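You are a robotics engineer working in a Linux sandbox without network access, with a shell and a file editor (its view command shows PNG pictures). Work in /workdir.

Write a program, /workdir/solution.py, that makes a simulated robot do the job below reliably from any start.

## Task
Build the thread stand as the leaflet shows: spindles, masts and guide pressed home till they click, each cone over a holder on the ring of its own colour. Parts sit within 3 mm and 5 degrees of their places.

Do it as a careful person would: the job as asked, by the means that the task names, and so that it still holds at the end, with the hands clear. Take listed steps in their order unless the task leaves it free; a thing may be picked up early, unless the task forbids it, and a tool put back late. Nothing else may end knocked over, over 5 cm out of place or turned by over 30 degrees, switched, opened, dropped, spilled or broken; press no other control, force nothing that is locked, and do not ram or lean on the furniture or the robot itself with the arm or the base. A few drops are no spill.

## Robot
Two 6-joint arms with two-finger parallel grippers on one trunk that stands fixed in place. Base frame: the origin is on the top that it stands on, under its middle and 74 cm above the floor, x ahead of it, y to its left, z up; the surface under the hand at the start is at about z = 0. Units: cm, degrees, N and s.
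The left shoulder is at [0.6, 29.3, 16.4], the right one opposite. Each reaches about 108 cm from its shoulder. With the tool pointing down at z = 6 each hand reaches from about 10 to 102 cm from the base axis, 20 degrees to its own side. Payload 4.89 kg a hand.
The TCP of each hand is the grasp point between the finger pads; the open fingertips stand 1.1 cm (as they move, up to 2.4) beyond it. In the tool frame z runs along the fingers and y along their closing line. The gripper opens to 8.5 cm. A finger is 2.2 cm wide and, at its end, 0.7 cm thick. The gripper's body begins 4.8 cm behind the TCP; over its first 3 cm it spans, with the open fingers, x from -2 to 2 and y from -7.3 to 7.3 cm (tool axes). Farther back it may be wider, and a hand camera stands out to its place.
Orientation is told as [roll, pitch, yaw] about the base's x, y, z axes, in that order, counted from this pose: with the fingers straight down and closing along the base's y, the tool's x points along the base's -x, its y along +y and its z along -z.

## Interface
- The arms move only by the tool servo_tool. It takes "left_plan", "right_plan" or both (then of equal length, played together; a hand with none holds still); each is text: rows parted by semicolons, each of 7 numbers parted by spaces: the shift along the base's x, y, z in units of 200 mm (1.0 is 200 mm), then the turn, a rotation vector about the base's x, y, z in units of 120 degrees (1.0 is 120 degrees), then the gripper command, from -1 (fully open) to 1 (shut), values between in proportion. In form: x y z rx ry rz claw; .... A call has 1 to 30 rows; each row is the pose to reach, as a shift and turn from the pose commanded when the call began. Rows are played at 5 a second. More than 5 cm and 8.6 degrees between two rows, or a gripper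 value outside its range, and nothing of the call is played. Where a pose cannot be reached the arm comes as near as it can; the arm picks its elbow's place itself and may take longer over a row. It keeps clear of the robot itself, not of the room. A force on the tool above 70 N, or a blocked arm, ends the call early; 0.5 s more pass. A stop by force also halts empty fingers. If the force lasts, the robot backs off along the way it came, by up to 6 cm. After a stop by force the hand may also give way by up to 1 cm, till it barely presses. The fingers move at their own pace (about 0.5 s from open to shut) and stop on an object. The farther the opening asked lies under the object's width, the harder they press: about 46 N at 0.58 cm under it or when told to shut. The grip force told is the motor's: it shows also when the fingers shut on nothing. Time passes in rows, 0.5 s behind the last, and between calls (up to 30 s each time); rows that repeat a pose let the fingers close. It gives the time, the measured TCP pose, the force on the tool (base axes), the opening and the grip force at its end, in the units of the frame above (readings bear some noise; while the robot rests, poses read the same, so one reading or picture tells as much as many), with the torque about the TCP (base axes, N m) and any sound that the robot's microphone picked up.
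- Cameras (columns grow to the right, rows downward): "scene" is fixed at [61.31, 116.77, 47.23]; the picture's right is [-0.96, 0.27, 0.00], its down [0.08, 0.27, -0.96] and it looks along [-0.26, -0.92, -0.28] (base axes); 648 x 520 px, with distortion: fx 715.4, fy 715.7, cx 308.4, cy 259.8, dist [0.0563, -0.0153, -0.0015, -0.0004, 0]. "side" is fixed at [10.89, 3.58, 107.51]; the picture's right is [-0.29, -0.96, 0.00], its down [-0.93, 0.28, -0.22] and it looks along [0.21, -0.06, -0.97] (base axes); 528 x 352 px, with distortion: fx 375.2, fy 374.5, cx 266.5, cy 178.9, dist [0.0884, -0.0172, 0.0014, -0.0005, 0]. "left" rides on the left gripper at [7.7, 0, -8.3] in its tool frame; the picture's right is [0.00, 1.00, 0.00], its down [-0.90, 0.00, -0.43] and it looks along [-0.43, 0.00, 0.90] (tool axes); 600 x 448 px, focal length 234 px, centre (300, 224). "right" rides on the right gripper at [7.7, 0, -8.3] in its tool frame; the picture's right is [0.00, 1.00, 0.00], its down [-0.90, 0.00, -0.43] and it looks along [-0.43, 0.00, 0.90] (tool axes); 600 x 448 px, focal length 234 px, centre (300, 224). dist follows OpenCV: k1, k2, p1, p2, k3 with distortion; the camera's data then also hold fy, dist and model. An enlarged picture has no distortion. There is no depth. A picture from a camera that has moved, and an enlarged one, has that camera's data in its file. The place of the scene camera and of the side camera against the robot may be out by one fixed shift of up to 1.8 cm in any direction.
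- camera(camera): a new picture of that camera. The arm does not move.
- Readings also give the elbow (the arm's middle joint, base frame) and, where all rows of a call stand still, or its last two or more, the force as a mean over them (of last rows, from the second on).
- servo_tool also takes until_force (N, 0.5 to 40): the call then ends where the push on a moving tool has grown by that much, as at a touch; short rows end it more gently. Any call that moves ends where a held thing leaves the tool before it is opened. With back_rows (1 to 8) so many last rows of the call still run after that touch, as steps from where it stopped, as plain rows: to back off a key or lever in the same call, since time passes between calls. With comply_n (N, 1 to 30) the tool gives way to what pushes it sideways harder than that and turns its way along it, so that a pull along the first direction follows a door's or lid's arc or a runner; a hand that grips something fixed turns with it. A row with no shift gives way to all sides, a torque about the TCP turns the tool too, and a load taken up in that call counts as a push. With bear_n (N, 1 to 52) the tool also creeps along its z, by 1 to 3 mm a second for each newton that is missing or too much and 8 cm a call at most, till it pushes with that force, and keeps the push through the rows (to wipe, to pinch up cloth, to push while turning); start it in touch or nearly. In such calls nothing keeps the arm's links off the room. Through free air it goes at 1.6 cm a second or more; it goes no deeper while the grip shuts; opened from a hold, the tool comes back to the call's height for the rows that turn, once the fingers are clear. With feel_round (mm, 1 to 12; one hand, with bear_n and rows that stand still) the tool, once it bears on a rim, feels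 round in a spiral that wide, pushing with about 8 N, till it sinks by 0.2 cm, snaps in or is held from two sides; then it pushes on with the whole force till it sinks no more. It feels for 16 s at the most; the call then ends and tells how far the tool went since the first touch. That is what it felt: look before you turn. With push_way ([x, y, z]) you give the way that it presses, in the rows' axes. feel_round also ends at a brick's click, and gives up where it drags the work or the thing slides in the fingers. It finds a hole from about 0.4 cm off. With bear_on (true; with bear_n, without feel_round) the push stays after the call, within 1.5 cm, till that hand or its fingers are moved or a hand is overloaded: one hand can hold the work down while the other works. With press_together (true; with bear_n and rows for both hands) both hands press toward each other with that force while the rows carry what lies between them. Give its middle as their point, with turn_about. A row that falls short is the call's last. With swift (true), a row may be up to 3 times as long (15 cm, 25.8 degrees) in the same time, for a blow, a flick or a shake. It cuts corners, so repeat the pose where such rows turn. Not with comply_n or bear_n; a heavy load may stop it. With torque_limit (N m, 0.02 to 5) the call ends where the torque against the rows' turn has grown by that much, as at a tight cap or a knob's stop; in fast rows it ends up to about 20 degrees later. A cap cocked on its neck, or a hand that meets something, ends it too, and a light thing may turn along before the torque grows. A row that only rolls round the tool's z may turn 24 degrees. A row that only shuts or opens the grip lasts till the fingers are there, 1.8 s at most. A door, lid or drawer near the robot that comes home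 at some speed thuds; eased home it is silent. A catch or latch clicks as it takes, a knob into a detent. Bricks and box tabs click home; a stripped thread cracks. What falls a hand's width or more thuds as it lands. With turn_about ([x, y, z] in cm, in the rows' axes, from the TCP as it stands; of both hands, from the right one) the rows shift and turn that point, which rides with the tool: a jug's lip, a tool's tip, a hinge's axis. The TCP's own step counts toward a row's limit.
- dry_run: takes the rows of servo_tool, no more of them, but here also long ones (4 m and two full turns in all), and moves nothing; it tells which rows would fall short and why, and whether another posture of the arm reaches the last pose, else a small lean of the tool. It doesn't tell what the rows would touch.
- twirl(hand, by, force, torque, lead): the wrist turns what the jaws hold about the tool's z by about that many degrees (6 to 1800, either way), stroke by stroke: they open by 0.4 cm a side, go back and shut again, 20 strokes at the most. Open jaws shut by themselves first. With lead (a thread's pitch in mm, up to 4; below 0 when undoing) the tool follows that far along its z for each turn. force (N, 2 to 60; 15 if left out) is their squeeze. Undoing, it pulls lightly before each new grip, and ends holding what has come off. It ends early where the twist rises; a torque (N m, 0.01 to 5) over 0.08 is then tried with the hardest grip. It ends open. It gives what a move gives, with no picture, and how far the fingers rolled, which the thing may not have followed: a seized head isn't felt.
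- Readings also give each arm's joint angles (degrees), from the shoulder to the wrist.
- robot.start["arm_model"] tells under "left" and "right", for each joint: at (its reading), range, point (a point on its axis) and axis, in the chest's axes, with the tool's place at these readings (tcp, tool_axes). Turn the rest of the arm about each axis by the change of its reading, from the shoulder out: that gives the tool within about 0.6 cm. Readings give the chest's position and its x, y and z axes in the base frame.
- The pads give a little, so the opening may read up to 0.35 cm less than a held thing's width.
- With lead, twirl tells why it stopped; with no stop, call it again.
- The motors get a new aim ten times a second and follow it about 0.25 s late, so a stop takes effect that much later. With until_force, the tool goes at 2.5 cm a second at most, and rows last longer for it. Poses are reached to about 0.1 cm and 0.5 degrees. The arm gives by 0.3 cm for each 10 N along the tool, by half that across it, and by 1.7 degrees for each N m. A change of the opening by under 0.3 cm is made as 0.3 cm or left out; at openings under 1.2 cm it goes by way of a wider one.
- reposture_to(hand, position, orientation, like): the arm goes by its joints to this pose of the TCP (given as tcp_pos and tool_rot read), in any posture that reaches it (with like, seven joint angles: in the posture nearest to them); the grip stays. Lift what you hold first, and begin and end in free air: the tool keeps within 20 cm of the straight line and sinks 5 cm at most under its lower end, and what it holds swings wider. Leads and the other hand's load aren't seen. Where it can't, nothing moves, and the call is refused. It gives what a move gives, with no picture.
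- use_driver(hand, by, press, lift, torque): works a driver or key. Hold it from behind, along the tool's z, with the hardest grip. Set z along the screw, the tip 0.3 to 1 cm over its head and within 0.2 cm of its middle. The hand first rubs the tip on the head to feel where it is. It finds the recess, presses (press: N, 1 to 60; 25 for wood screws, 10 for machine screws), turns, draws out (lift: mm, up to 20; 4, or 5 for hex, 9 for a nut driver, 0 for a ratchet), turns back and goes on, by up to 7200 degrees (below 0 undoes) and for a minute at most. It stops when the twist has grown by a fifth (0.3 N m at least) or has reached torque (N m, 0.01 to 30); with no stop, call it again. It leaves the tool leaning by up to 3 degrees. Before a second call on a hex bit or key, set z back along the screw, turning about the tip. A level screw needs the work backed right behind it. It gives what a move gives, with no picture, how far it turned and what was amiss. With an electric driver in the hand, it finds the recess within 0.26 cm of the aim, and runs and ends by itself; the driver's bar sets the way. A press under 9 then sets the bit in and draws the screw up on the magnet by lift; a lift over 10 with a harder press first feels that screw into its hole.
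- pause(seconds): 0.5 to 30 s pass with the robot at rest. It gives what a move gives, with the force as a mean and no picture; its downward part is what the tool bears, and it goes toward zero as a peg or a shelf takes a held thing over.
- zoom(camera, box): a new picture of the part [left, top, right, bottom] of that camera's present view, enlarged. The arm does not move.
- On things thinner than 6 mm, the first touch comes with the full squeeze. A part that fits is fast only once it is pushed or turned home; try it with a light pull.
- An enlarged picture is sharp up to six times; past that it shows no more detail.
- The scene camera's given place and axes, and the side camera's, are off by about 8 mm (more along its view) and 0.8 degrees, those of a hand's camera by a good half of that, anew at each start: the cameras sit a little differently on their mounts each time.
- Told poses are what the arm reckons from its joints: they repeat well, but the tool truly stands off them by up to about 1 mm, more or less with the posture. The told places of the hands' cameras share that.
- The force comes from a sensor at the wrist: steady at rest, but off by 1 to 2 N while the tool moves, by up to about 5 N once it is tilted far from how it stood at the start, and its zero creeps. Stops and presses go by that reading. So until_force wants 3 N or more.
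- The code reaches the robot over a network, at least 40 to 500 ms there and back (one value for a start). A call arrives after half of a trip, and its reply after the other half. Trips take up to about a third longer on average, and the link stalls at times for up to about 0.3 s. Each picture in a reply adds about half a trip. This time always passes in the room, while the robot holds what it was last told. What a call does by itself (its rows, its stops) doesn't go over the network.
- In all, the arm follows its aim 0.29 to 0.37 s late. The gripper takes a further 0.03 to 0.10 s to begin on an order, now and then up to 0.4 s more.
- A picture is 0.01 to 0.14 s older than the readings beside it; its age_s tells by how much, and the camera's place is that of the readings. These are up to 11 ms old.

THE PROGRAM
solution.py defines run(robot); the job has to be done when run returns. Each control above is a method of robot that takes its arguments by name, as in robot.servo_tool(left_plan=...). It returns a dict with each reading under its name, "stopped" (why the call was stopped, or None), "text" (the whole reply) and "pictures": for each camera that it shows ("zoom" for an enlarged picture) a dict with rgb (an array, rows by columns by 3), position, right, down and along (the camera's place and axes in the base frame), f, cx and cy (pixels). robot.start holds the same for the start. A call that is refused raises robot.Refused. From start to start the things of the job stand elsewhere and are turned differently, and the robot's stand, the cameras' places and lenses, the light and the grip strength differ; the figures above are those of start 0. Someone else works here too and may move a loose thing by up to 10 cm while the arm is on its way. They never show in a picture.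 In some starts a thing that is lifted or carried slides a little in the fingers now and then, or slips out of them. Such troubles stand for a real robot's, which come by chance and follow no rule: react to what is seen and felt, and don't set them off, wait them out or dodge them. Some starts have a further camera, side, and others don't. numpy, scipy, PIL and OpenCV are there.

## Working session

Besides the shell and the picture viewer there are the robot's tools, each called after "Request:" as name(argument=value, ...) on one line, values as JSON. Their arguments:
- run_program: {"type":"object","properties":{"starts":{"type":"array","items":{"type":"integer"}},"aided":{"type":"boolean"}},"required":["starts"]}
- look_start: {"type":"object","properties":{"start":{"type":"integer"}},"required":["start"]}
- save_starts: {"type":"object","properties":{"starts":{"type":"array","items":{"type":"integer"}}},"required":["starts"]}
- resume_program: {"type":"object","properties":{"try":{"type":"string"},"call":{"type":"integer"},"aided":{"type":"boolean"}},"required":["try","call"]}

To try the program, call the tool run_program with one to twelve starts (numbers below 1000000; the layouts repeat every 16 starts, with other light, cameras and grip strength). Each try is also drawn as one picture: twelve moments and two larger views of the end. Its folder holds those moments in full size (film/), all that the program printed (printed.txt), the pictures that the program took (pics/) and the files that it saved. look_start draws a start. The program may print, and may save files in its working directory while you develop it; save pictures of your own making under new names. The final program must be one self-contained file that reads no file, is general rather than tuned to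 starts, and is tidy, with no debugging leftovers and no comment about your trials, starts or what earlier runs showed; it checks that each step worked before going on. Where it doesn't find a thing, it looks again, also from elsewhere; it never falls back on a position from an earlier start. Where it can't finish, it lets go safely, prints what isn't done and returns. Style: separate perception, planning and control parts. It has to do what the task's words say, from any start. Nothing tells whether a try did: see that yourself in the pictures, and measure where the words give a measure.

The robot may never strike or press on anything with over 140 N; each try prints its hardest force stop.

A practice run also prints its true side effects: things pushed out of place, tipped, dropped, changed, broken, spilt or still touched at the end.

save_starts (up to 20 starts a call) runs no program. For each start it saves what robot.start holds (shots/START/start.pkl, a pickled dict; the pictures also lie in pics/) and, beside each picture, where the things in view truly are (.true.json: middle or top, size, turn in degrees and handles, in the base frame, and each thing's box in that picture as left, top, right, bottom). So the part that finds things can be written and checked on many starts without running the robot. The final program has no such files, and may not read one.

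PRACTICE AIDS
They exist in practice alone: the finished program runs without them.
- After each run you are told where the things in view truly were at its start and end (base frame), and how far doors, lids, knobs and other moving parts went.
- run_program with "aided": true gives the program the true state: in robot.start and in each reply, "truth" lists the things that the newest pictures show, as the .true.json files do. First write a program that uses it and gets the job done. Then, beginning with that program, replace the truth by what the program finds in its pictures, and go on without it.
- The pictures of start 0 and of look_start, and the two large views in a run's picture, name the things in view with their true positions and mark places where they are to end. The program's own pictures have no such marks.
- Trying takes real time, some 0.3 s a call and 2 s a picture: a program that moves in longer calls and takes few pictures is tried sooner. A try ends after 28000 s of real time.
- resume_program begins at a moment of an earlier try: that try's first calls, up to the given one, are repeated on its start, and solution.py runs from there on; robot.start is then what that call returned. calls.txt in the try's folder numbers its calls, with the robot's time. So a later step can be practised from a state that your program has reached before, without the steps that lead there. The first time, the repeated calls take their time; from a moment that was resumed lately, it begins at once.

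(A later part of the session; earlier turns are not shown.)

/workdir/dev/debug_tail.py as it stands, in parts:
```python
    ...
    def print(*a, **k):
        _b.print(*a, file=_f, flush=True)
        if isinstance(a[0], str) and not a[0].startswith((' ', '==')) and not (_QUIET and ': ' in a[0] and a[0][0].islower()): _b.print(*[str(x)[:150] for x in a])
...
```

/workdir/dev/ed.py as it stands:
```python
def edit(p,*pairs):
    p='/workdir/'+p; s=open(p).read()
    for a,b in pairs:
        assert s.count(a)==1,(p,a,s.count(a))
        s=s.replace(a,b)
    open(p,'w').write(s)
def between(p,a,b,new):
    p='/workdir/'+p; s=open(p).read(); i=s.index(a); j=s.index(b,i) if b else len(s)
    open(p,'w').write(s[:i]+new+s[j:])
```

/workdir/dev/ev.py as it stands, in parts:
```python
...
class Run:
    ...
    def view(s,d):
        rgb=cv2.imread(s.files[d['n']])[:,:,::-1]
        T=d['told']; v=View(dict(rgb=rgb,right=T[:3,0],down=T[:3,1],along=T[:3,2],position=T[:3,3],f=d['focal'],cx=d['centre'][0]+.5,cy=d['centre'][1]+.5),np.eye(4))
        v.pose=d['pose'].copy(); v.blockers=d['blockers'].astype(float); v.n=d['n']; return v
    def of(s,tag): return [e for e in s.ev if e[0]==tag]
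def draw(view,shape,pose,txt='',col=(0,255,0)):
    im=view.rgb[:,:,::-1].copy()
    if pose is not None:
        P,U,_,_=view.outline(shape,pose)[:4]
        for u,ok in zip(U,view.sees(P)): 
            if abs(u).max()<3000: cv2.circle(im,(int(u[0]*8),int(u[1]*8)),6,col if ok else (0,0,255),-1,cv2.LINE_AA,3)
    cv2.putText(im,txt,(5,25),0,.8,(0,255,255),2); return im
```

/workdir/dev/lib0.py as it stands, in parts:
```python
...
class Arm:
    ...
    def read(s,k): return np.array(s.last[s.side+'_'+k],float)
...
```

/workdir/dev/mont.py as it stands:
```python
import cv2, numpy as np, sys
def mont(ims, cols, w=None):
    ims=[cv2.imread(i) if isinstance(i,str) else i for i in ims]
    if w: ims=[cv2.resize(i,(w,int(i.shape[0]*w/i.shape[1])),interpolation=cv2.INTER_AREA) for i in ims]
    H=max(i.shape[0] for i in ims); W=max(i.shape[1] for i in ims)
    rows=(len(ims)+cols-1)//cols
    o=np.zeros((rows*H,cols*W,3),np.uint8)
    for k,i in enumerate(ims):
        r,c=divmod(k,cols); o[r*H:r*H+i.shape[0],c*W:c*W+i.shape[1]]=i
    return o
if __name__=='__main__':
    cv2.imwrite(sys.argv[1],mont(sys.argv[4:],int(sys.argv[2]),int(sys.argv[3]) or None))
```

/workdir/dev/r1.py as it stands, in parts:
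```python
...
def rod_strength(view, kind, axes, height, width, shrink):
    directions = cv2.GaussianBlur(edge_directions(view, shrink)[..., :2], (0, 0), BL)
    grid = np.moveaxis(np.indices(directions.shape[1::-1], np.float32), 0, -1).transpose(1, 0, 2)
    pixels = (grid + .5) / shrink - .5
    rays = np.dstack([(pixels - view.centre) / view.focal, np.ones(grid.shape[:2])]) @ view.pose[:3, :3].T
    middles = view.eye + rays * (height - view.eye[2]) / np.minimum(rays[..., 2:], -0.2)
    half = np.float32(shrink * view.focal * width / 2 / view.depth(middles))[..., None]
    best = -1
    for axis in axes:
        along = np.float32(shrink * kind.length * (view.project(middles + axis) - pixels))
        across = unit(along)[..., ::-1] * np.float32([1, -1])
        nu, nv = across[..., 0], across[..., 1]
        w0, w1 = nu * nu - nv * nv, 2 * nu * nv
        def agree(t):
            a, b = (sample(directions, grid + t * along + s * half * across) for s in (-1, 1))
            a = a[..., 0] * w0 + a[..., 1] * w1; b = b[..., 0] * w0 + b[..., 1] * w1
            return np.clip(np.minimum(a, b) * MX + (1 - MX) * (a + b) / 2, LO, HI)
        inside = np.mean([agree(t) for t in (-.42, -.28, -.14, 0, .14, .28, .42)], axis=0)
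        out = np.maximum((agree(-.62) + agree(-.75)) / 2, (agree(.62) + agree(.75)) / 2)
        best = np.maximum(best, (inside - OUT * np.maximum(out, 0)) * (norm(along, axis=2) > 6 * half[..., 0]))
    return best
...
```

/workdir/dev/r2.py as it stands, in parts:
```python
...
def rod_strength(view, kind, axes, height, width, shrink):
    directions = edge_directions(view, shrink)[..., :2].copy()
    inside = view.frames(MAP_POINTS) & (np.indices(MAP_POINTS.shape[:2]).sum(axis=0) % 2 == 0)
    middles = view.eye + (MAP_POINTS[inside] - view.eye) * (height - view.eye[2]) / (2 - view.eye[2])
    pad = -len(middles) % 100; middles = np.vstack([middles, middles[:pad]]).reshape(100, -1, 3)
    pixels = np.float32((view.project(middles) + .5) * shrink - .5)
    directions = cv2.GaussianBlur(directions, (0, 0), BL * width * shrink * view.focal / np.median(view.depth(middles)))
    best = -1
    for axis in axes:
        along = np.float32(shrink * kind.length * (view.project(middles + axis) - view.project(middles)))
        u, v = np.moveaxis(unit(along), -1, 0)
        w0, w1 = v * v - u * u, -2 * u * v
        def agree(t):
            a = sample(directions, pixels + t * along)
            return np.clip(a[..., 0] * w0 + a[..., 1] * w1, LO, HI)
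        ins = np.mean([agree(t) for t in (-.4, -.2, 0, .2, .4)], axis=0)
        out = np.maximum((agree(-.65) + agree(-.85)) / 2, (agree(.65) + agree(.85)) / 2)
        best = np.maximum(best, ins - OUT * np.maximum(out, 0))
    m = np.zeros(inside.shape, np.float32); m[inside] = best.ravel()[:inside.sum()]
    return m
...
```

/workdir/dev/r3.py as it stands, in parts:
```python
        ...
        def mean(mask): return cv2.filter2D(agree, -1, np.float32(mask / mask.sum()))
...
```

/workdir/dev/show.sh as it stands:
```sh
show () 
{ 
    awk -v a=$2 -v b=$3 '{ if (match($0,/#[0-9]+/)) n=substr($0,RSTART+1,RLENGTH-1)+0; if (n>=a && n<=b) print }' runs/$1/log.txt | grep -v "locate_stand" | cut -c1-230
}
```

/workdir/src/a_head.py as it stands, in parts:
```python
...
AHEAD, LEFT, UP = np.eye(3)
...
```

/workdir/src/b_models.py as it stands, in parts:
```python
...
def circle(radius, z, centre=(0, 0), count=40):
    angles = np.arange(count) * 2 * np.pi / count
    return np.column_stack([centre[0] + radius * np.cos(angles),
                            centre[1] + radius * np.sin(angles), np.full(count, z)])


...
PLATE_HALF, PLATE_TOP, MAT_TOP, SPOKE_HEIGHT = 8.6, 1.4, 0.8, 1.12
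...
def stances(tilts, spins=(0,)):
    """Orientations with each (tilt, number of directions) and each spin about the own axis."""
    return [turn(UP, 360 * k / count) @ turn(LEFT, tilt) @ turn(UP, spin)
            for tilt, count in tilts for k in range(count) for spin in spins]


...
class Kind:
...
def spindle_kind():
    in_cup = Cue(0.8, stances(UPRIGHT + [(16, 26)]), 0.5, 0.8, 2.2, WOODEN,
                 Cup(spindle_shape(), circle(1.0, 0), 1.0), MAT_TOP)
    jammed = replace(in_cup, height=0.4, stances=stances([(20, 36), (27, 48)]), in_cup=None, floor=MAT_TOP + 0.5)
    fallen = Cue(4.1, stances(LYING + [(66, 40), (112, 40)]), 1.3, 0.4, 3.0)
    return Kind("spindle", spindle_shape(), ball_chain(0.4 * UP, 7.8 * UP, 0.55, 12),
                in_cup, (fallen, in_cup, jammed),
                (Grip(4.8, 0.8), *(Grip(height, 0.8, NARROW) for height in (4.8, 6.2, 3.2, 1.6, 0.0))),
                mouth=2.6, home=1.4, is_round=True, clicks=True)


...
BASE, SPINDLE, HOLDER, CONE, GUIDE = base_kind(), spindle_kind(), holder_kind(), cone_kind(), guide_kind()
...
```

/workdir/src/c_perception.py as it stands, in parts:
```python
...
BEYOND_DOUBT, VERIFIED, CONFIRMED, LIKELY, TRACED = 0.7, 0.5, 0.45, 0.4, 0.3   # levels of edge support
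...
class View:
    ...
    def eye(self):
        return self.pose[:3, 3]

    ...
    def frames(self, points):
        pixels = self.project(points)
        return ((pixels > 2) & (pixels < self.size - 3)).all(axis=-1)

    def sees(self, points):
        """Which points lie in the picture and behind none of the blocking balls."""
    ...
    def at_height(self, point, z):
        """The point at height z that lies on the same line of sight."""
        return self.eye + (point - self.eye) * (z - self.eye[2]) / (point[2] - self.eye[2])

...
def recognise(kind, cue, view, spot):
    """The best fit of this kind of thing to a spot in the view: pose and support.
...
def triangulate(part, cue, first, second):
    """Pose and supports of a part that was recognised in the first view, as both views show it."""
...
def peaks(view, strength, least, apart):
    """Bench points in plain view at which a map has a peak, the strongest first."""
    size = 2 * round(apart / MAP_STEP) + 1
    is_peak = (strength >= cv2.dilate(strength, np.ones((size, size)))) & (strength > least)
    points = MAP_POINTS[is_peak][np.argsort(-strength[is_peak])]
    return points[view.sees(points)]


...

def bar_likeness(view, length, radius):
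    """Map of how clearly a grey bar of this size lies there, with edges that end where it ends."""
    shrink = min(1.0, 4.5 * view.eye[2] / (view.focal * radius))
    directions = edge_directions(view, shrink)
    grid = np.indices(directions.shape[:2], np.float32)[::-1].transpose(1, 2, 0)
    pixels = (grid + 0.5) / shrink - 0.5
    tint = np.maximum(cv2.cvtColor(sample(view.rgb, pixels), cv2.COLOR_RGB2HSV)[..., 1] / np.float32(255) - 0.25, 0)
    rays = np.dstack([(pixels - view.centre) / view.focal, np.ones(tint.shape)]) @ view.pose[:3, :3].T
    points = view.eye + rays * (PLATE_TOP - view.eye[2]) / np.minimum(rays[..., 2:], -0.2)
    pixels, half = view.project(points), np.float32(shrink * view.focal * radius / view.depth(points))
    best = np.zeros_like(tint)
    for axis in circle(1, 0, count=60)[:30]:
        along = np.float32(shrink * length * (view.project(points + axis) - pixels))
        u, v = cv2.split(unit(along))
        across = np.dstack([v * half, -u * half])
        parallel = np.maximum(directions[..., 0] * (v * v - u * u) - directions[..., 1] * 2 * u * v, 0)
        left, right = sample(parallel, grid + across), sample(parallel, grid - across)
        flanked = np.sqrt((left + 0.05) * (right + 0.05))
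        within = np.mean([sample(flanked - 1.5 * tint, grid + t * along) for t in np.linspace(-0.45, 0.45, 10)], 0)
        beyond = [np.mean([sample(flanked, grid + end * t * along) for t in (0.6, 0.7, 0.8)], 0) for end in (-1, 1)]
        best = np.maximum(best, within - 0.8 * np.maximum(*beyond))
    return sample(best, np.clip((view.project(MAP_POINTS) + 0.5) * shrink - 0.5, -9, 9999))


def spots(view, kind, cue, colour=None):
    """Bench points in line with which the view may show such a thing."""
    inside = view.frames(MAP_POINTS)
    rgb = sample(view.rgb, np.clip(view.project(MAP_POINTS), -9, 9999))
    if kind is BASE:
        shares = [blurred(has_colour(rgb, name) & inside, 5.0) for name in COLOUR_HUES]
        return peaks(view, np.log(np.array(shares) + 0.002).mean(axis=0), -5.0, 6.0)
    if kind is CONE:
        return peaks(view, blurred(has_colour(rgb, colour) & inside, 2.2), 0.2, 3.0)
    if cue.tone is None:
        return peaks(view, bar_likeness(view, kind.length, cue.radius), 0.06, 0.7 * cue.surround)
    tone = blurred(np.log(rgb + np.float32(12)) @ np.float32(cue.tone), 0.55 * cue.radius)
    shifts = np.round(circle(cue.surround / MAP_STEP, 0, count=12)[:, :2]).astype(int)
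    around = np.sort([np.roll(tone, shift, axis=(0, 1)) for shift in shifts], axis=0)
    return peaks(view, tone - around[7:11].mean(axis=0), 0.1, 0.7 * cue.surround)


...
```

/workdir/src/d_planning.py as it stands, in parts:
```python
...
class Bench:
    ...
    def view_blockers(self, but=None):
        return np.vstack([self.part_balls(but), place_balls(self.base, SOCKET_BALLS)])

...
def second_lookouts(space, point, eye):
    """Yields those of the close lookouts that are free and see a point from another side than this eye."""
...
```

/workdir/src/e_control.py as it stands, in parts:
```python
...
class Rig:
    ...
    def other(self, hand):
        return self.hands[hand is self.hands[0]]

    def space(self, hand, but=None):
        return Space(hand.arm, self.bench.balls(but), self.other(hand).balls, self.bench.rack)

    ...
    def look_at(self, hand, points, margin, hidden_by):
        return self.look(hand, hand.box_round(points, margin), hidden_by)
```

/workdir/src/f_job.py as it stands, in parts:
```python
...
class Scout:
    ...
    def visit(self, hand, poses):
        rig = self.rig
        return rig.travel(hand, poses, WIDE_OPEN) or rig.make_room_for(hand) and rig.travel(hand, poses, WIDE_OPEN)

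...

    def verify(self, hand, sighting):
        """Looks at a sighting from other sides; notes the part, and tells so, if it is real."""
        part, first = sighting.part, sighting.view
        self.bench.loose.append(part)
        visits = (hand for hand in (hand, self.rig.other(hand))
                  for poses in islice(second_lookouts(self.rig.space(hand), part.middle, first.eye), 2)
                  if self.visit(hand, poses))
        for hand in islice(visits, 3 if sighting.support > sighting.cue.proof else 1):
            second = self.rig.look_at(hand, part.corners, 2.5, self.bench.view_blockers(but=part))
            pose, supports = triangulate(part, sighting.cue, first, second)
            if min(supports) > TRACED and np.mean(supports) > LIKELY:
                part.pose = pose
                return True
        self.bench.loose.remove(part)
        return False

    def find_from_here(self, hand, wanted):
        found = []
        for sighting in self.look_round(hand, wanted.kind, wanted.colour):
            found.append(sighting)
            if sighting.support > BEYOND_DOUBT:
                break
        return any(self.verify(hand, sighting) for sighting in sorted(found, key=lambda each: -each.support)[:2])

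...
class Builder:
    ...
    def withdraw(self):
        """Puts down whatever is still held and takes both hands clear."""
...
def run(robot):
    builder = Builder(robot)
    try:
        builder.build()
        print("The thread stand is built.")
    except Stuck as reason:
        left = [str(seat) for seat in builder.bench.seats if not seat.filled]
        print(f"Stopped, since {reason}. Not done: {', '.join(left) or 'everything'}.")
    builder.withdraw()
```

```bash
cd /workdir && cp -r src src_v6 && python3 - <<'E'
import sys; sys.path.insert(0,'/workdir/dev')
from ed import *
edit('src/b_models.py',
("""1.3, 0.4, 3.0)
    return Kind("spindle",""","""1.3, 0.4, 3.0)
    on_end = replace(fallen, stances=stances([(0, 1)]))
    return Kind("spindle","""),
("(fallen, in_cup, jammed),","(fallen, in_cup, jammed, on_end),"))
edit('src/c_perception.py',
('''def bar_likeness(view, length, radius):
    """Map of how clearly a grey bar of this size lies there, with edges that end where it ends."""
''','''def bar_likeness(view, length, radius, stands):
    """Map of how clearly a grey bar of this size lies or stands there, with edges that end where it ends."""
    axes, height = ([UP], MAT_TOP + length / 2) if stands else (circle(1, 0, count=60)[:30], PLATE_TOP)
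'''),
("rays * (PLATE_TOP - view.eye[2])","rays * (height - view.eye[2])"),
("for axis in circle(1, 0, count=60)[:30]:","for axis in axes:"),
("        return peaks(view, bar_likeness(view, kind.length, cue.radius), 0.06, 0.7 * cue.surround)",
"""        likeness = bar_likeness(view, kind.length, cue.radius, stands=cue.stances[0][2, 2] > 0.5)
        return peaks(view, likeness, 0.06, 0.7 * cue.surround)"""))
between('src/f_job.py','    def verify(self, hand, sighting):','    def find_from_here','''    def verify(self, hand, sighting):
        """Looks at a sighting from other sides, where that can be done; notes the part, and tells so, if it is real."""
        part, first = sighting.part, sighting.view
        self.bench.loose.append(part)
        visits = (hand for hand in (hand, self.rig.other(hand))
                  for poses in islice(second_lookouts(self.rig.space(hand), part.middle, first.eye), 2)
                  if self.visit(hand, poses))
        is_real = sighting.support > BEYOND_DOUBT
        for hand in islice(visits, 3 if sighting.support > sighting.cue.proof else 1):
            second = self.rig.look_at(hand, part.corners, 2.5, self.bench.view_blockers(but=part))
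            pose, supports = triangulate(part, sighting.cue, first, second)
            is_real = min(supports) > TRACED and np.mean(supports) > LIKELY
            if is_real:
                part.pose = pose
                break
        if not is_real:
            self.bench.loose.remove(part)
        return is_real

''')
E
grep -n "def find_from_here" -B3 -A3 src/f_job.py; cd dev; cat > t12.py <<'E'
from ev import *
cue=SPINDLE.astray[3]
for st,true in ((71,(39,-25.8,4.9)),(68,(42.3,-27.7,4.9))):
    r=Run(17,st); true=np.array(true); out=[]
    for e in [e for e in r.of('spots') if e[1]=='spindle' and e[2]==1][:22]:
        v=r.view(e[4]); s=np.array([v.at_height(p,4.8) for p in spots(v,SPINDLE,cue)]).reshape(-1,3)
        d=norm(s-true,axis=1)
        if len(d) and d.min()<2.5: out.append((int(d.argmin()),len(s),round(d.min(),1),round(recognise(SPINDLE,cue,v,s[d.argmin()])[1],2)))
        else: out.append(('no',len(s),bool(v.sees(true[None])[0])))
    print(st,*[tuple(map(str,o)) for o in out])
E
python3 t12.py
```

```text
153-            self.bench.loose.remove(part)
154-        return is_real
155-
156:    def find_from_here(self, hand, wanted):
157-        found = []
158-        for sighting in self.look_round(hand, wanted.kind, wanted.colour):
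159-            found.append(sighting)
71 ('1', '15', '0.2', '0.0') ('3', '38', '0.2', '0.0') ('0', '18', '0.7', '0.65') ('5', '59', '0.5', '0.45') ('0', '21', '0.4', '0.65') ('1', '31', '0.1', '0.58') ('0', '15', '0.2', '0.88') ('0', '42', '0.1', '0.65') ('4', '28', '2.4', '0.29') ('12', '46', '1.4', '0.24') ('0', '16', '0.6', '0.7') ('0', '48', '0.2', '0.54') ('no', '19', 'False') ('no', '62', 'False') ('5', '20', '2.2', '0.26') ('no', '36', 'False') ('no', '14', 'False') ('no', '36', 'False') ('1', '43', '0.5', '0.82') ('8', '81', '0.5', '0.64') ('5', '23', '0.2', '0.73') ('10', '35', '0.1', '0.54')
68 ('0', '12', '0.2', '0.0') ('1', '43', '0.1', '0.0') ('0', '22', '0.6', '0.82') ('1', '60', '0.8', '0.75') ('0', '19', '0.1', '0.8') ('0', '40', '0.2', '0.67') ('0', '25', '0.3', '0.78') ('0', '30', '0.3', '0.57') ('0', '34', '0.3', '0.8') ('1', '57', '0.2', '0.4') ('0', '30', '0.2', '0.7') ('1', '55', '0.2', '0.5') ('no', '14', 'False') ('no', '34', 'False') ('13', '22', '1.8', '0.22') ('4', '47', '0.1', '0.5') ('no', '4', 'False') ('no', '26', 'False') ('3', '47', '0.4', '0.72') ('6', '80', '0.2', '0.49') ('no', '34', 'False') ('3', '53', '1.1', '0.74')
```

```bash
cd /workdir && source dev/show.sh; show 017_start64 966 1150 | grep  "ERR\|triang\|grip\|: \|failed" | cut -c1-190 | head -30; echo; show 017_start71 1415 1499 | grep  "ERR\|triang\|grip\|: \|failed" | cut -c1-190 | head -24; echo; grep -B6 "flip failed" runs/017_start65/log.txt | cut -c1-200;  grep -B3 -A40 "flip failed" runs/017_start66/log.txt | grep  "ERR\|triang\|grip\|: \|failed" | cut -c1-190
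```

```text
    #966 right {'until_force': 12} stop [26.49, -4.37, 21.83] F [0.0, -1.4, 0.3] op 1.57 
    #967 right {'until_force': 22} stop [26.47, -4.36, 21.7] F [-1.1, -2.7, -0.4] op 1.57 {'heard': 'snap'}
  #977 confirm guide sup [0.13] moved [-2.05 -2.57  0.7  -2.86 12.75 -0.17] [ 6.41 20.48  2.32] tilt 13.3 ERR [ 7.61 -6.02  0.72] true tilt 0 dyaw -0.2 cpu 0.3
flip failed it is no longer where it was seen
  #1023 recognise guide/1 at [31.87 -1.01 11.55] sup 0.43 [31.63 -1.93 13.25] tilt 34.4 ERR [ 32.83 -28.43  11.65] true tilt 0 dyaw -6.1
  #1036 recognise guide/1 at [31.87 -0.86 11.55] sup 0.43 [31.63 -1.95 13.24] tilt 34.4 ERR [ 32.83 -28.45  11.64] true tilt 0 dyaw -6.1
  #1042 triangulate guide sup [0.22 0.17] [31.52 -1.61 13.45] tilt 34.6 ERR [ 32.72 -28.11  11.85] true tilt 0 dyaw -3.5
  #1045 triangulate guide sup [0.22 0.17] [31.52 -1.64 13.43] tilt 34.6 ERR [ 32.72 -28.14  11.83] true tilt 0 dyaw -3.6
  #1118 recognise guide/1 at [-1.24 26.1   2.55] sup 0.78 [-1.14 26.41  1.6 ] tilt 0.1 ERR [ 0.06 -0.09 -0.  ] true tilt 0 dyaw 0.1
  #1120 triangulate guide sup [0.79 0.87] [-1.16 26.42  1.55] tilt 0.3 ERR [ 0.04 -0.08 -0.05] true tilt 0 dyaw 0.1
  #1127 confirm guide sup [0.8] moved [-0.    0.04  0.02 -0.1  -0.3   0.04] [-1.17 26.46  1.57] tilt 0.1 ERR [ 0.03 -0.04 -0.03] true tilt 0 dyaw 0.2 cpu 0.1
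    #1129 left {'until_force': 6}  [-1.18, 26.21, 4.0] F [0.2, 0.1, 0.1] op 4.4 
  #1130 confirm guide sup [0.8  0.74] moved [ 0.    0.01 -0.02 -0.01  0.02 -0.02] [-1.17 26.47  1.56] tilt 0.1 ERR [ 0.03 -0.03 -0.04] true tilt 0 dyaw 0.2 cpu 0.1
  #1130 grip left (1.4, 2.0, '') posture [-76.13  23.45   4.    24.15   6.27 166.73] in hand [0.86 0.   2.48] [-0.42 -0.   -0.91]
    #1132 left {'until_force': 25}  [-1.2, 26.23, 6.48] F [-0.5, 0.6, -0.7] op 2.4 
  #1139 measure_held guide sup [0.69 0.71] moved [ 0.01 -0.02  0.04 -0.09 -0.   -0.02] [26.43 -4.43 27.89] tilt 0.1 ERR [ 0.03 -0.03 -0.01] true tilt 0 dyaw 0.4 cpu 0.1
    #1142 left {'until_force': 5} stop [26.12, -4.34, 25.92] F [1.7, 1.2, -1.1] op 2.4 
    #1143 left {'until_force': 12} stop [26.12, -4.34, 25.92] F [1.8, 1.1, -0.3] op 2.4 
    #1144 left {'until_force': 22} stop [26.1, -4.36, 25.92] F [1.7, 1.5, 0.3] op 2.4 
    #1145 left {'until_force': 32} stop [26.16, -4.33, 25.79] F [1.8, 1.0, -0.3] op 2.4 {'heard': 'snap'}

  #1418 confirm guide sup [0.82] moved [ 0.03  0.01 -0.   -0.09 -0.06 -0.01] [18.56 30.59  2.33] tilt 0.1 ERR [-0.04 -0.01 -0.07] true tilt 0 dyaw 0.2 cpu 0.0
    #1420 left {'until_force': 6}  [19.14, 30.71, 4.74] F [-0.1, -0.7, 0.5] op 4.2 
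  #1421 confirm guide sup [0.81 0.82] moved [ 0.   -0.   -0.   -0.02 -0.05 -0.01] [18.56 30.59  2.33] tilt 0.2 ERR [-0.04 -0.01 -0.07] true tilt 0 dyaw 0.2 cpu 0.1
  #1421 grip left (1.4, 1.8, 'ASKEW') posture [-10.6   19.07   4.74   9.89  11.25 116.58] in hand [0.61 0.41 2.55] [-0.25  0.07 -0.97]
    #1423 left {'until_force': 25}  [19.12, 30.65, 7.16] F [0.1, -1.0, 0.3] op 2.45 
    #1428 left {'until_force': 4} stop [15.3, 22.71, 6.45] F [1.0, -5.5, 3.0] op 2.4 
    #1430 left {'until_force': 10}  [14.67, 17.21, 8.28] F [-0.2, -4.2, 0.8] op 4.2 
    #1431 left {'until_force': 10}  [14.15, 13.23, 9.54] F [0.0, -2.9, 0.7] op 4.2 
  #1438 recognise guide/1 at [14.02 15.79  2.55] sup 0.72 [13.66 16.69  1.57] tilt 179.1 ERR [-0.04 -0.01 -0.03] true tilt 180 dyaw -0.6
  #1441 recognise guide/1 at [13.66 16.69  1.54] sup 0.76 [13.65 16.65  1.52] tilt 179.5 ERR [-0.05 -0.05 -0.08] true tilt 180 dyaw -0.5
  #1441 triangulate guide sup [0.75 0.77] [13.66 16.67  1.54] tilt 179.6 ERR [-0.04 -0.03 -0.06] true tilt 180 dyaw -0.6
  #1446 confirm guide sup [0.68] moved [ 0.04  0.02  0.03  0.06 -0.21 -0.02] [13.71 16.69  1.57] tilt 179.8 ERR [ 0.01 -0.01 -0.03] true tilt 180 dyaw -0.6 cpu 0.3
    #1448 left {'until_force': 6}  [13.98, 16.69, 4.19] F [1.1, 1.1, 1.8] op 4.44 
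  #1449 confirm guide sup [0.67 0.62] moved [-0.01  0.02 -0.01 -0.09 -0.16  0.03] [13.7  16.71  1.56] tilt 179.7 ERR [-0.    0.01 -0.04] true tilt 180 dyaw -0.6 cpu 0.7
  #1449 grip left (1.4, 2.0, '') posture [ -30.14   32.78    4.19   33.64  -10.67 -164.73] in hand [1.19 0.03 2.17] [0.58 0.   0.82]
    #1451 left {'until_force': 25}  [14.0, 16.7, 6.66] F [0.8, 0.4, 1.1] op 2.4 
    #1456 left {'until_force': 4} stop [15.71, 22.41, 5.75] F [1.2, -5.4, 2.4] op 2.4 
    #1458 left {'until_force': 10}  [15.11, 17.02, 7.71] F [1.0, -4.0, 1.0] op 4.49 
    #1459 left {'until_force': 10}  [14.68, 13.06, 9.13] F [0.3, -3.5, 0.8] op 4.49 
guide: a guide had to be set aside
  #1465 recognise guide/1 at [16.56 19.12  2.55] sup 0.78 [16.68 19.51  2.32] tilt 0.7 ERR [-0.02  0.01 -0.08] true tilt 0 dyaw 0.2
  #1468 recognise guide/1 at [16.68 19.51  2.35] sup 0.85 [16.65 19.48  2.32] tilt 0.4 ERR [-0.05 -0.02 -0.08] true tilt 0 dyaw 0.2
  #1468 triangulate guide sup [0.8  0.86] [16.67 19.49  2.35] tilt 0.3 ERR [-0.03 -0.01 -0.05] true tilt 0 dyaw 0.2
  #1472 confirm guide sup [0.77] moved [ 0.04  0.03 -0.    0.07 -0.41  0.06] [16.7  19.52  2.34] tilt 0.3 ERR [ 0.    0.02 -0.06] true tilt 0 dyaw 0.2 cpu 0.0

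    #352 right {'until_force': 12} stop [27.62, 0.92, 21.88] F [0.0, -0.5, 1.8] op 1.56 
    #353 right {'until_force': 22} stop [27.64, 0.98, 21.87] F [-0.1, 0.2, 2.3] op 1.56 
    #354 right {'until_force': 32}  [27.65, 0.95, 21.25] F [-1.2, -3.2, 29.3] op 1.56 {'heard': 'snap'}
== flipping
  #365 confirm guide sup [0.81] moved [-0.    0.   -0.15  0.75  0.32 -0.17] [11.34 26.88  1.45] tilt 1.2 ERR [-0.06 -0.02 -0.15] true tilt 0 dyaw 0.2 cpu 0.0
    #367 left {'until_force': 6} stop [12.65, 29.23, 5.17] F [3.0, -1.4, 2.1] op 3.88 
flip failed the fingers met something on the way down
    #287 right {'until_force': 22} stop [26.65, -0.39, 21.63] F [0.4, 0.3, 0.0] op 1.57 {'heard': 'snap'}
  #298 confirm guide sup [0.44] moved [-0.1   0.19 -0.19  7.8   1.27  0.32] [ 8.3  24.25  1.56] tilt 0.5 ERR [-0.   -0.05 -0.04] true tilt 0 dyaw 2.3 cpu 0.3
flip failed it is no longer where it was seen
```

```bash
cd /workdir && source dev/show.sh; grep "guide" runs/017_start66/log.txt | cut -c1-170 | awk 'NR<30 || /ERR/' ; cd dev; cat > t13.py <<'E'
from ev import *
ims=[]
for st,true,a in ((66,(8.3,24.3,1.6),298),(64,(-1.2,26.5,1.6),977)):
    r=Run(17,st); true=np.array(true); out=[]
    for e in [e for e in r.of('spots') if e[1]=='guide' and e[4]['n']>a][::2][:14]:
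        v=r.view(e[4]); s=e[5]; d=norm(s-true,axis=1)
        print(st,v.n,v.eye,len(s),(d.argmin(),d.min().round(1)) if len(d) else '',v.frames(true[None]),v.sees(true[None]))
        if v.focal>300: ims.append(cv2.resize(draw(v,GUIDE.shape,None,str(v.n)),None,fx=.55,fy=.55))
ims=ims[:6]+ims[-7:-1]
cv2.imwrite('/tmp/a.png',np.vstack([np.hstack(ims[i:i+4]) for i in (0,4,8)]))
E
python3 t13.py
```

```text
  #50 recognise guide/0 at [51.95 10.27  3.35] sup 0.15 
  #51 recognise guide/0 at [63.51 27.41  3.35] sup 0.11 
  #52 recognise guide/0 at [53.11  0.07  3.35] sup 0.01 
  #62 recognise guide/0 at [52.74 -1.42  3.35] sup 0.05 
  #63 recognise guide/0 at [ 8.85 23.99  3.35] sup 0.50 [ 8.36 24.27  1.74] tilt 8.3 ERR [ 0.06 -0.03  0.14] true tilt 0 dyaw 2.0
  #298 confirm guide sup [0.44] moved [-0.1   0.19 -0.19  7.8   1.27  0.32] [ 8.3  24.25  1.56] tilt 0.5 ERR [-0.   -0.05 -0.04] true tilt 0 dyaw 2.3 cpu 0.3
== guide  (#298 t=423 real=609)
  #301 recognise guide/9 at [26.66 -0.45 21.82] sup 0.19 
  #303 recognise guide/1 at [23.45 -2.03  3.45] sup 0.14 
  #304 recognise guide/1 at [26.92 -8.71  2.55] sup 0.16 
  #305 recognise guide/1 at [33.85 -2.42  3.45] sup 0.17 
  #306 recognise guide/1 at [53.54 11.01  2.55] sup 0.17 
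  #307 recognise guide/1 at [21.39 13.57  2.55] sup 0.16 
  #308 recognise guide/1 at [53.73 -6.34  2.55] sup 0.14 
  #309 recognise guide/1 at [57.4  -4.95 11.55] sup 0.13 
  #310 recognise guide/1 at [ 25.94 -11.15  11.55] sup 0.21 
  #311 recognise guide/1 at [ 28.82 -17.05  11.55] sup 0.16 
  #312 recognise guide/1 at [34.26 -6.31 11.55] sup 0.16 
  #313 recognise guide/1 at [22.92 -6.46 11.55] sup 0.22 
  #314 recognise guide/1 at [30.03 -6.31 11.55] sup 0.25 
  #316 recognise guide/1 at [64.97 35.66  2.55] sup 0.08 
  #317 recognise guide/1 at [31.65 36.05  2.55] sup 0.37 
  #318 recognise guide/1 at [-7.2  -2.6   2.55] sup 0.05 
  #319 recognise guide/1 at [28.45  3.75  3.45] sup 0.11 
  #320 recognise guide/1 at [19.79 -4.15  3.45] sup 0.11 
  #321 recognise guide/1 at [19.6   3.94  3.45] sup 0.12 
  #322 recognise guide/1 at [32.14 36.93 11.55] sup 0.37 
  #323 recognise guide/1 at [58.   16.97 11.55] sup 0.12 
  #324 recognise guide/1 at [53.01 31.04 11.55] sup 0.23 
  #398 recognise guide/1 at [ 8.58 23.88  2.55] sup 0.50 [ 8.35 24.31  1.58] tilt 0.4 ERR [ 0.05  0.01 -0.02] true tilt 0 dyaw 0.0
  #409 recognise guide/1 at [ 8.35 24.31  1.61] sup 0.87 [ 8.31 24.26  1.53] tilt 0.2 ERR [ 0.01 -0.04 -0.07] true tilt 0 dyaw 0.1
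  #409 triangulate guide sup [0.77 0.87] [ 8.32 24.28  1.5 ] tilt 0.3 ERR [ 0.02 -0.02 -0.1 ] true tilt 0 dyaw 0.1
  #415 confirm guide sup [0.82] moved [-0.03 -0.02  0.04 -0.12  0.15  0.08] [ 8.3  24.27  1.54] tilt 0.1 ERR [-0.   -0.03 -0.06] true tilt 0 dyaw 0.2 cpu 0.0
  #418 confirm guide sup [0.82 0.82] moved [ 0.01 -0.    0.01 -0.09  0.02 -0.  ] [ 8.31 24.27  1.55] tilt 0.0 ERR [ 0.01 -0.03 -0.05] true tilt 0 dyaw 0.2 cpu 0.1
  #426 measure_held guide sup [0.73 0.77] moved [ 0.01  0.05 -0.34  0.17  0.23 -0.11] [26.65 -0.42 27.43] tilt 0.3 ERR [ 0.05 -0.02  0.03] true tilt 0 dyaw -0.0 cpu 0.1
66 302 [ 35.07 -44.48  41.15] 22 (np.int64(11), np.float64(16.3)) [False] [False]
66 315 [ 35.07 -44.48  41.15] 47 (np.int64(29), np.float64(6.1)) [ True] [False]
66 335 [34.7  42.91 41.14] 20 (np.int64(19), np.float64(6.8)) [ True] [False]
66 348 [34.7  42.91 41.14] 37 (np.int64(23), np.float64(6.5)) [ True] [False]
66 364 [ 19.88 -29.12  38.24] 4 (np.int64(3), np.float64(34.8)) [False] [False]
66 371 [ 19.88 -29.12  38.24] 26 (np.int64(17), np.float64(21.0)) [False] [False]
66 387 [20.36 28.77 38.  ] 4 (np.int64(1), np.float64(23.3)) [False] [False]
66 393 [20.36 28.77 38.  ] 27 (np.int64(11), np.float64(0.6)) [ True] [ True]
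64 981 [ 34.67 -47.57  41.2 ] 19 (np.int64(5), np.float64(28.9)) [False] [False]
64 994 [ 34.67 -47.57  41.2 ] 39 (np.int64(9), np.float64(6.8)) [ True] [False]
64 1012 [35.26 39.36 41.7 ] 25 (np.int64(12), np.float64(31.7)) [False] [False]
64 1026 [35.26 39.36 41.7 ] 37 (np.int64(15), np.float64(31.8)) [ True] [False]
64 1049 [ 20.69 -28.76  38.02] 4 (np.int64(2), np.float64(39.4)) [False] [False]
64 1057 [ 20.69 -28.76  38.03] 28 (np.int64(11), np.float64(32.4)) [False] [False]
64 1074 [20.11 29.29 38.65] 2 (np.int64(0), np.float64(40.8)) [False] [False]
64 1078 [20.11 29.29 38.65] 27 (np.int64(19), np.float64(27.3)) [False] [False]
64 1094 [ 22.67 -18.91  38.85] 4 (np.int64(0), np.float64(39.5)) [False] [False]
64 1102 [ 22.67 -18.91  38.85] 12 (np.int64(10), np.float64(7.9)) [False] [False]
64 1117 [23.   19.46 39.61] 1 (np.int64(0), np.float64(0.6)) [ True] [ True]
```

View /tmp/a.png

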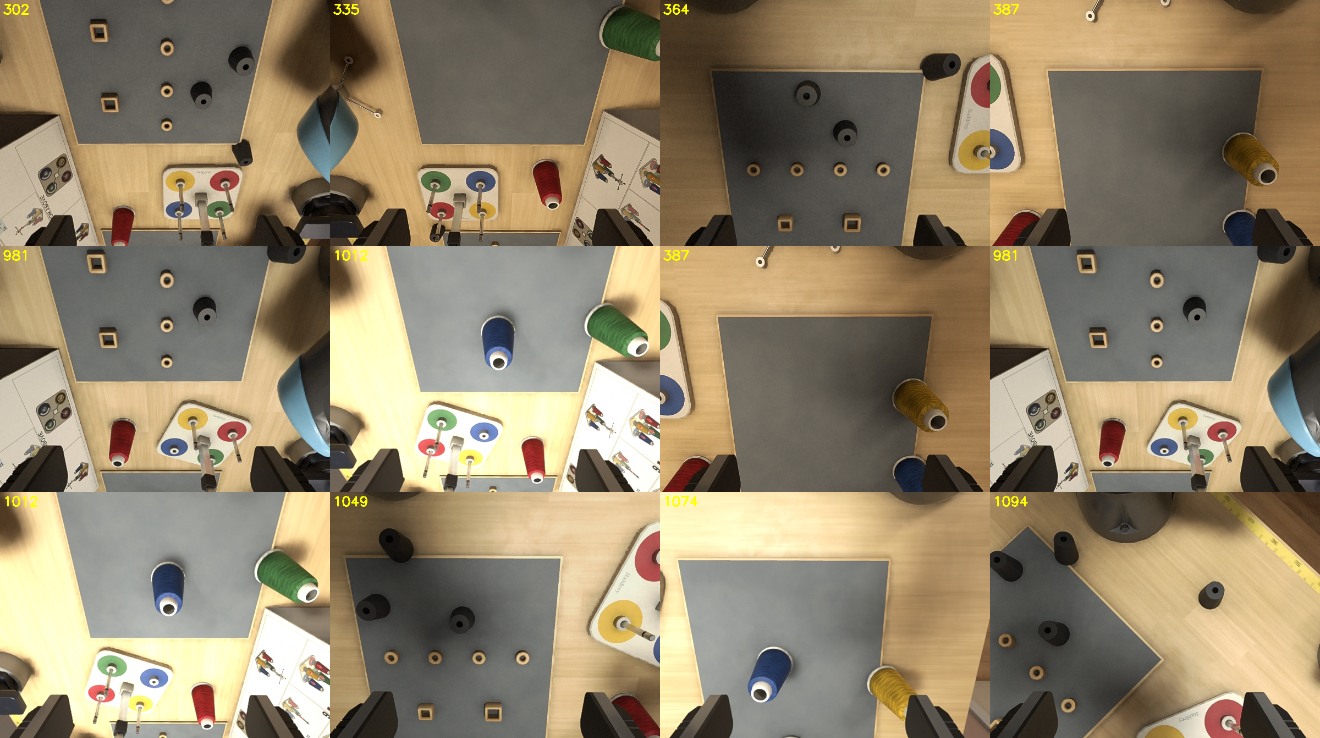

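```bash
cd /workdir && ls runs/017_start69 runs/017_start69/film; python3 - <<'E'
import sys; sys.path.insert(0,'/workdir/dev')
from ed import *
edit('src/f_job.py',("""or 'everything'}.")
    builder.withdraw()""","""or 'everything'}.")
    finally:
        builder.withdraw()"""))
E
dev/mk.sh; cat > dev/lint.py <<'E'
import ast,re,collections,builtins,symtable
s=open('/workdir/solution.py').read(); t=ast.parse(s)
for i,l in enumerate(s.split('\n')):
    if len(l)>120 or l!=l.rstrip(): print('line',i+1,len(l))
used=collections.Counter()
for n in ast.walk(t):
    if isinstance(n,ast.Name) and isinstance(n.ctx,ast.Load): used[n.id]+=1
    if isinstance(n,ast.Attribute) and isinstance(n.ctx,ast.Load): used[n.attr]+=1
defs=set()
for n in ast.walk(t):
    if isinstance(n,(ast.FunctionDef,ast.ClassDef)): defs.add(n.name)
    if isinstance(n,ast.Name) and isinstance(n.ctx,ast.Store): defs.add(n.id)
    if isinstance(n,ast.Attribute) and isinstance(n.ctx,ast.Store): defs.add(n.attr)
    if isinstance(n,ast.alias): defs.add(n.asname or n.name)
print('unused',sorted(d for d in defs if not used[d]))
for f in ast.walk(t):
    if isinstance(f,ast.FunctionDef):
        loads={n.id for n in ast.walk(f) if isinstance(n,ast.Name) and isinstance(n.ctx,ast.Load)}
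        st={n.id for n in ast.walk(f) if isinstance(n,ast.Name) and isinstance(n.ctx,ast.Store)}|{a.arg for a in f.args.args}
        u=[x for x in st-loads if not x.startswith('_')]
        if u: print('unused in',f.name,u)
top=symtable.symtable(s,'s','exec'); G={x.get_name() for x in top.get_symbols() if x.is_assigned() or x.is_imported()}|set(dir(builtins))
def walk(tb):
    for x in tb.get_symbols():
        if x.is_global() and x.get_name() not in G: print('undefined',tb.get_name(),x.get_name())
    for c in tb.get_children(): walk(c)
walk(top)
print(re.findall(r'.*(?:truth|open\(|pickle|debug|trial|TODO).*',s))
E
python3 dev/lint.py
```

```text
runs/017_start69:
calls.txt
ev.pkl
film
film.png
log.txt
pics
printed.txt
solution.py

runs/017_start69/film:
00_0s.png
01_27s.png
02_51s.png
03_80s.png
04_103s.png
05_129s.png
06_162s.png
07_200s.png
08_251s.png
09_329s.png
10_390s.png
11_446s.png
2092 solution.py
unused ['_', '__str__', 'run']
[]
```

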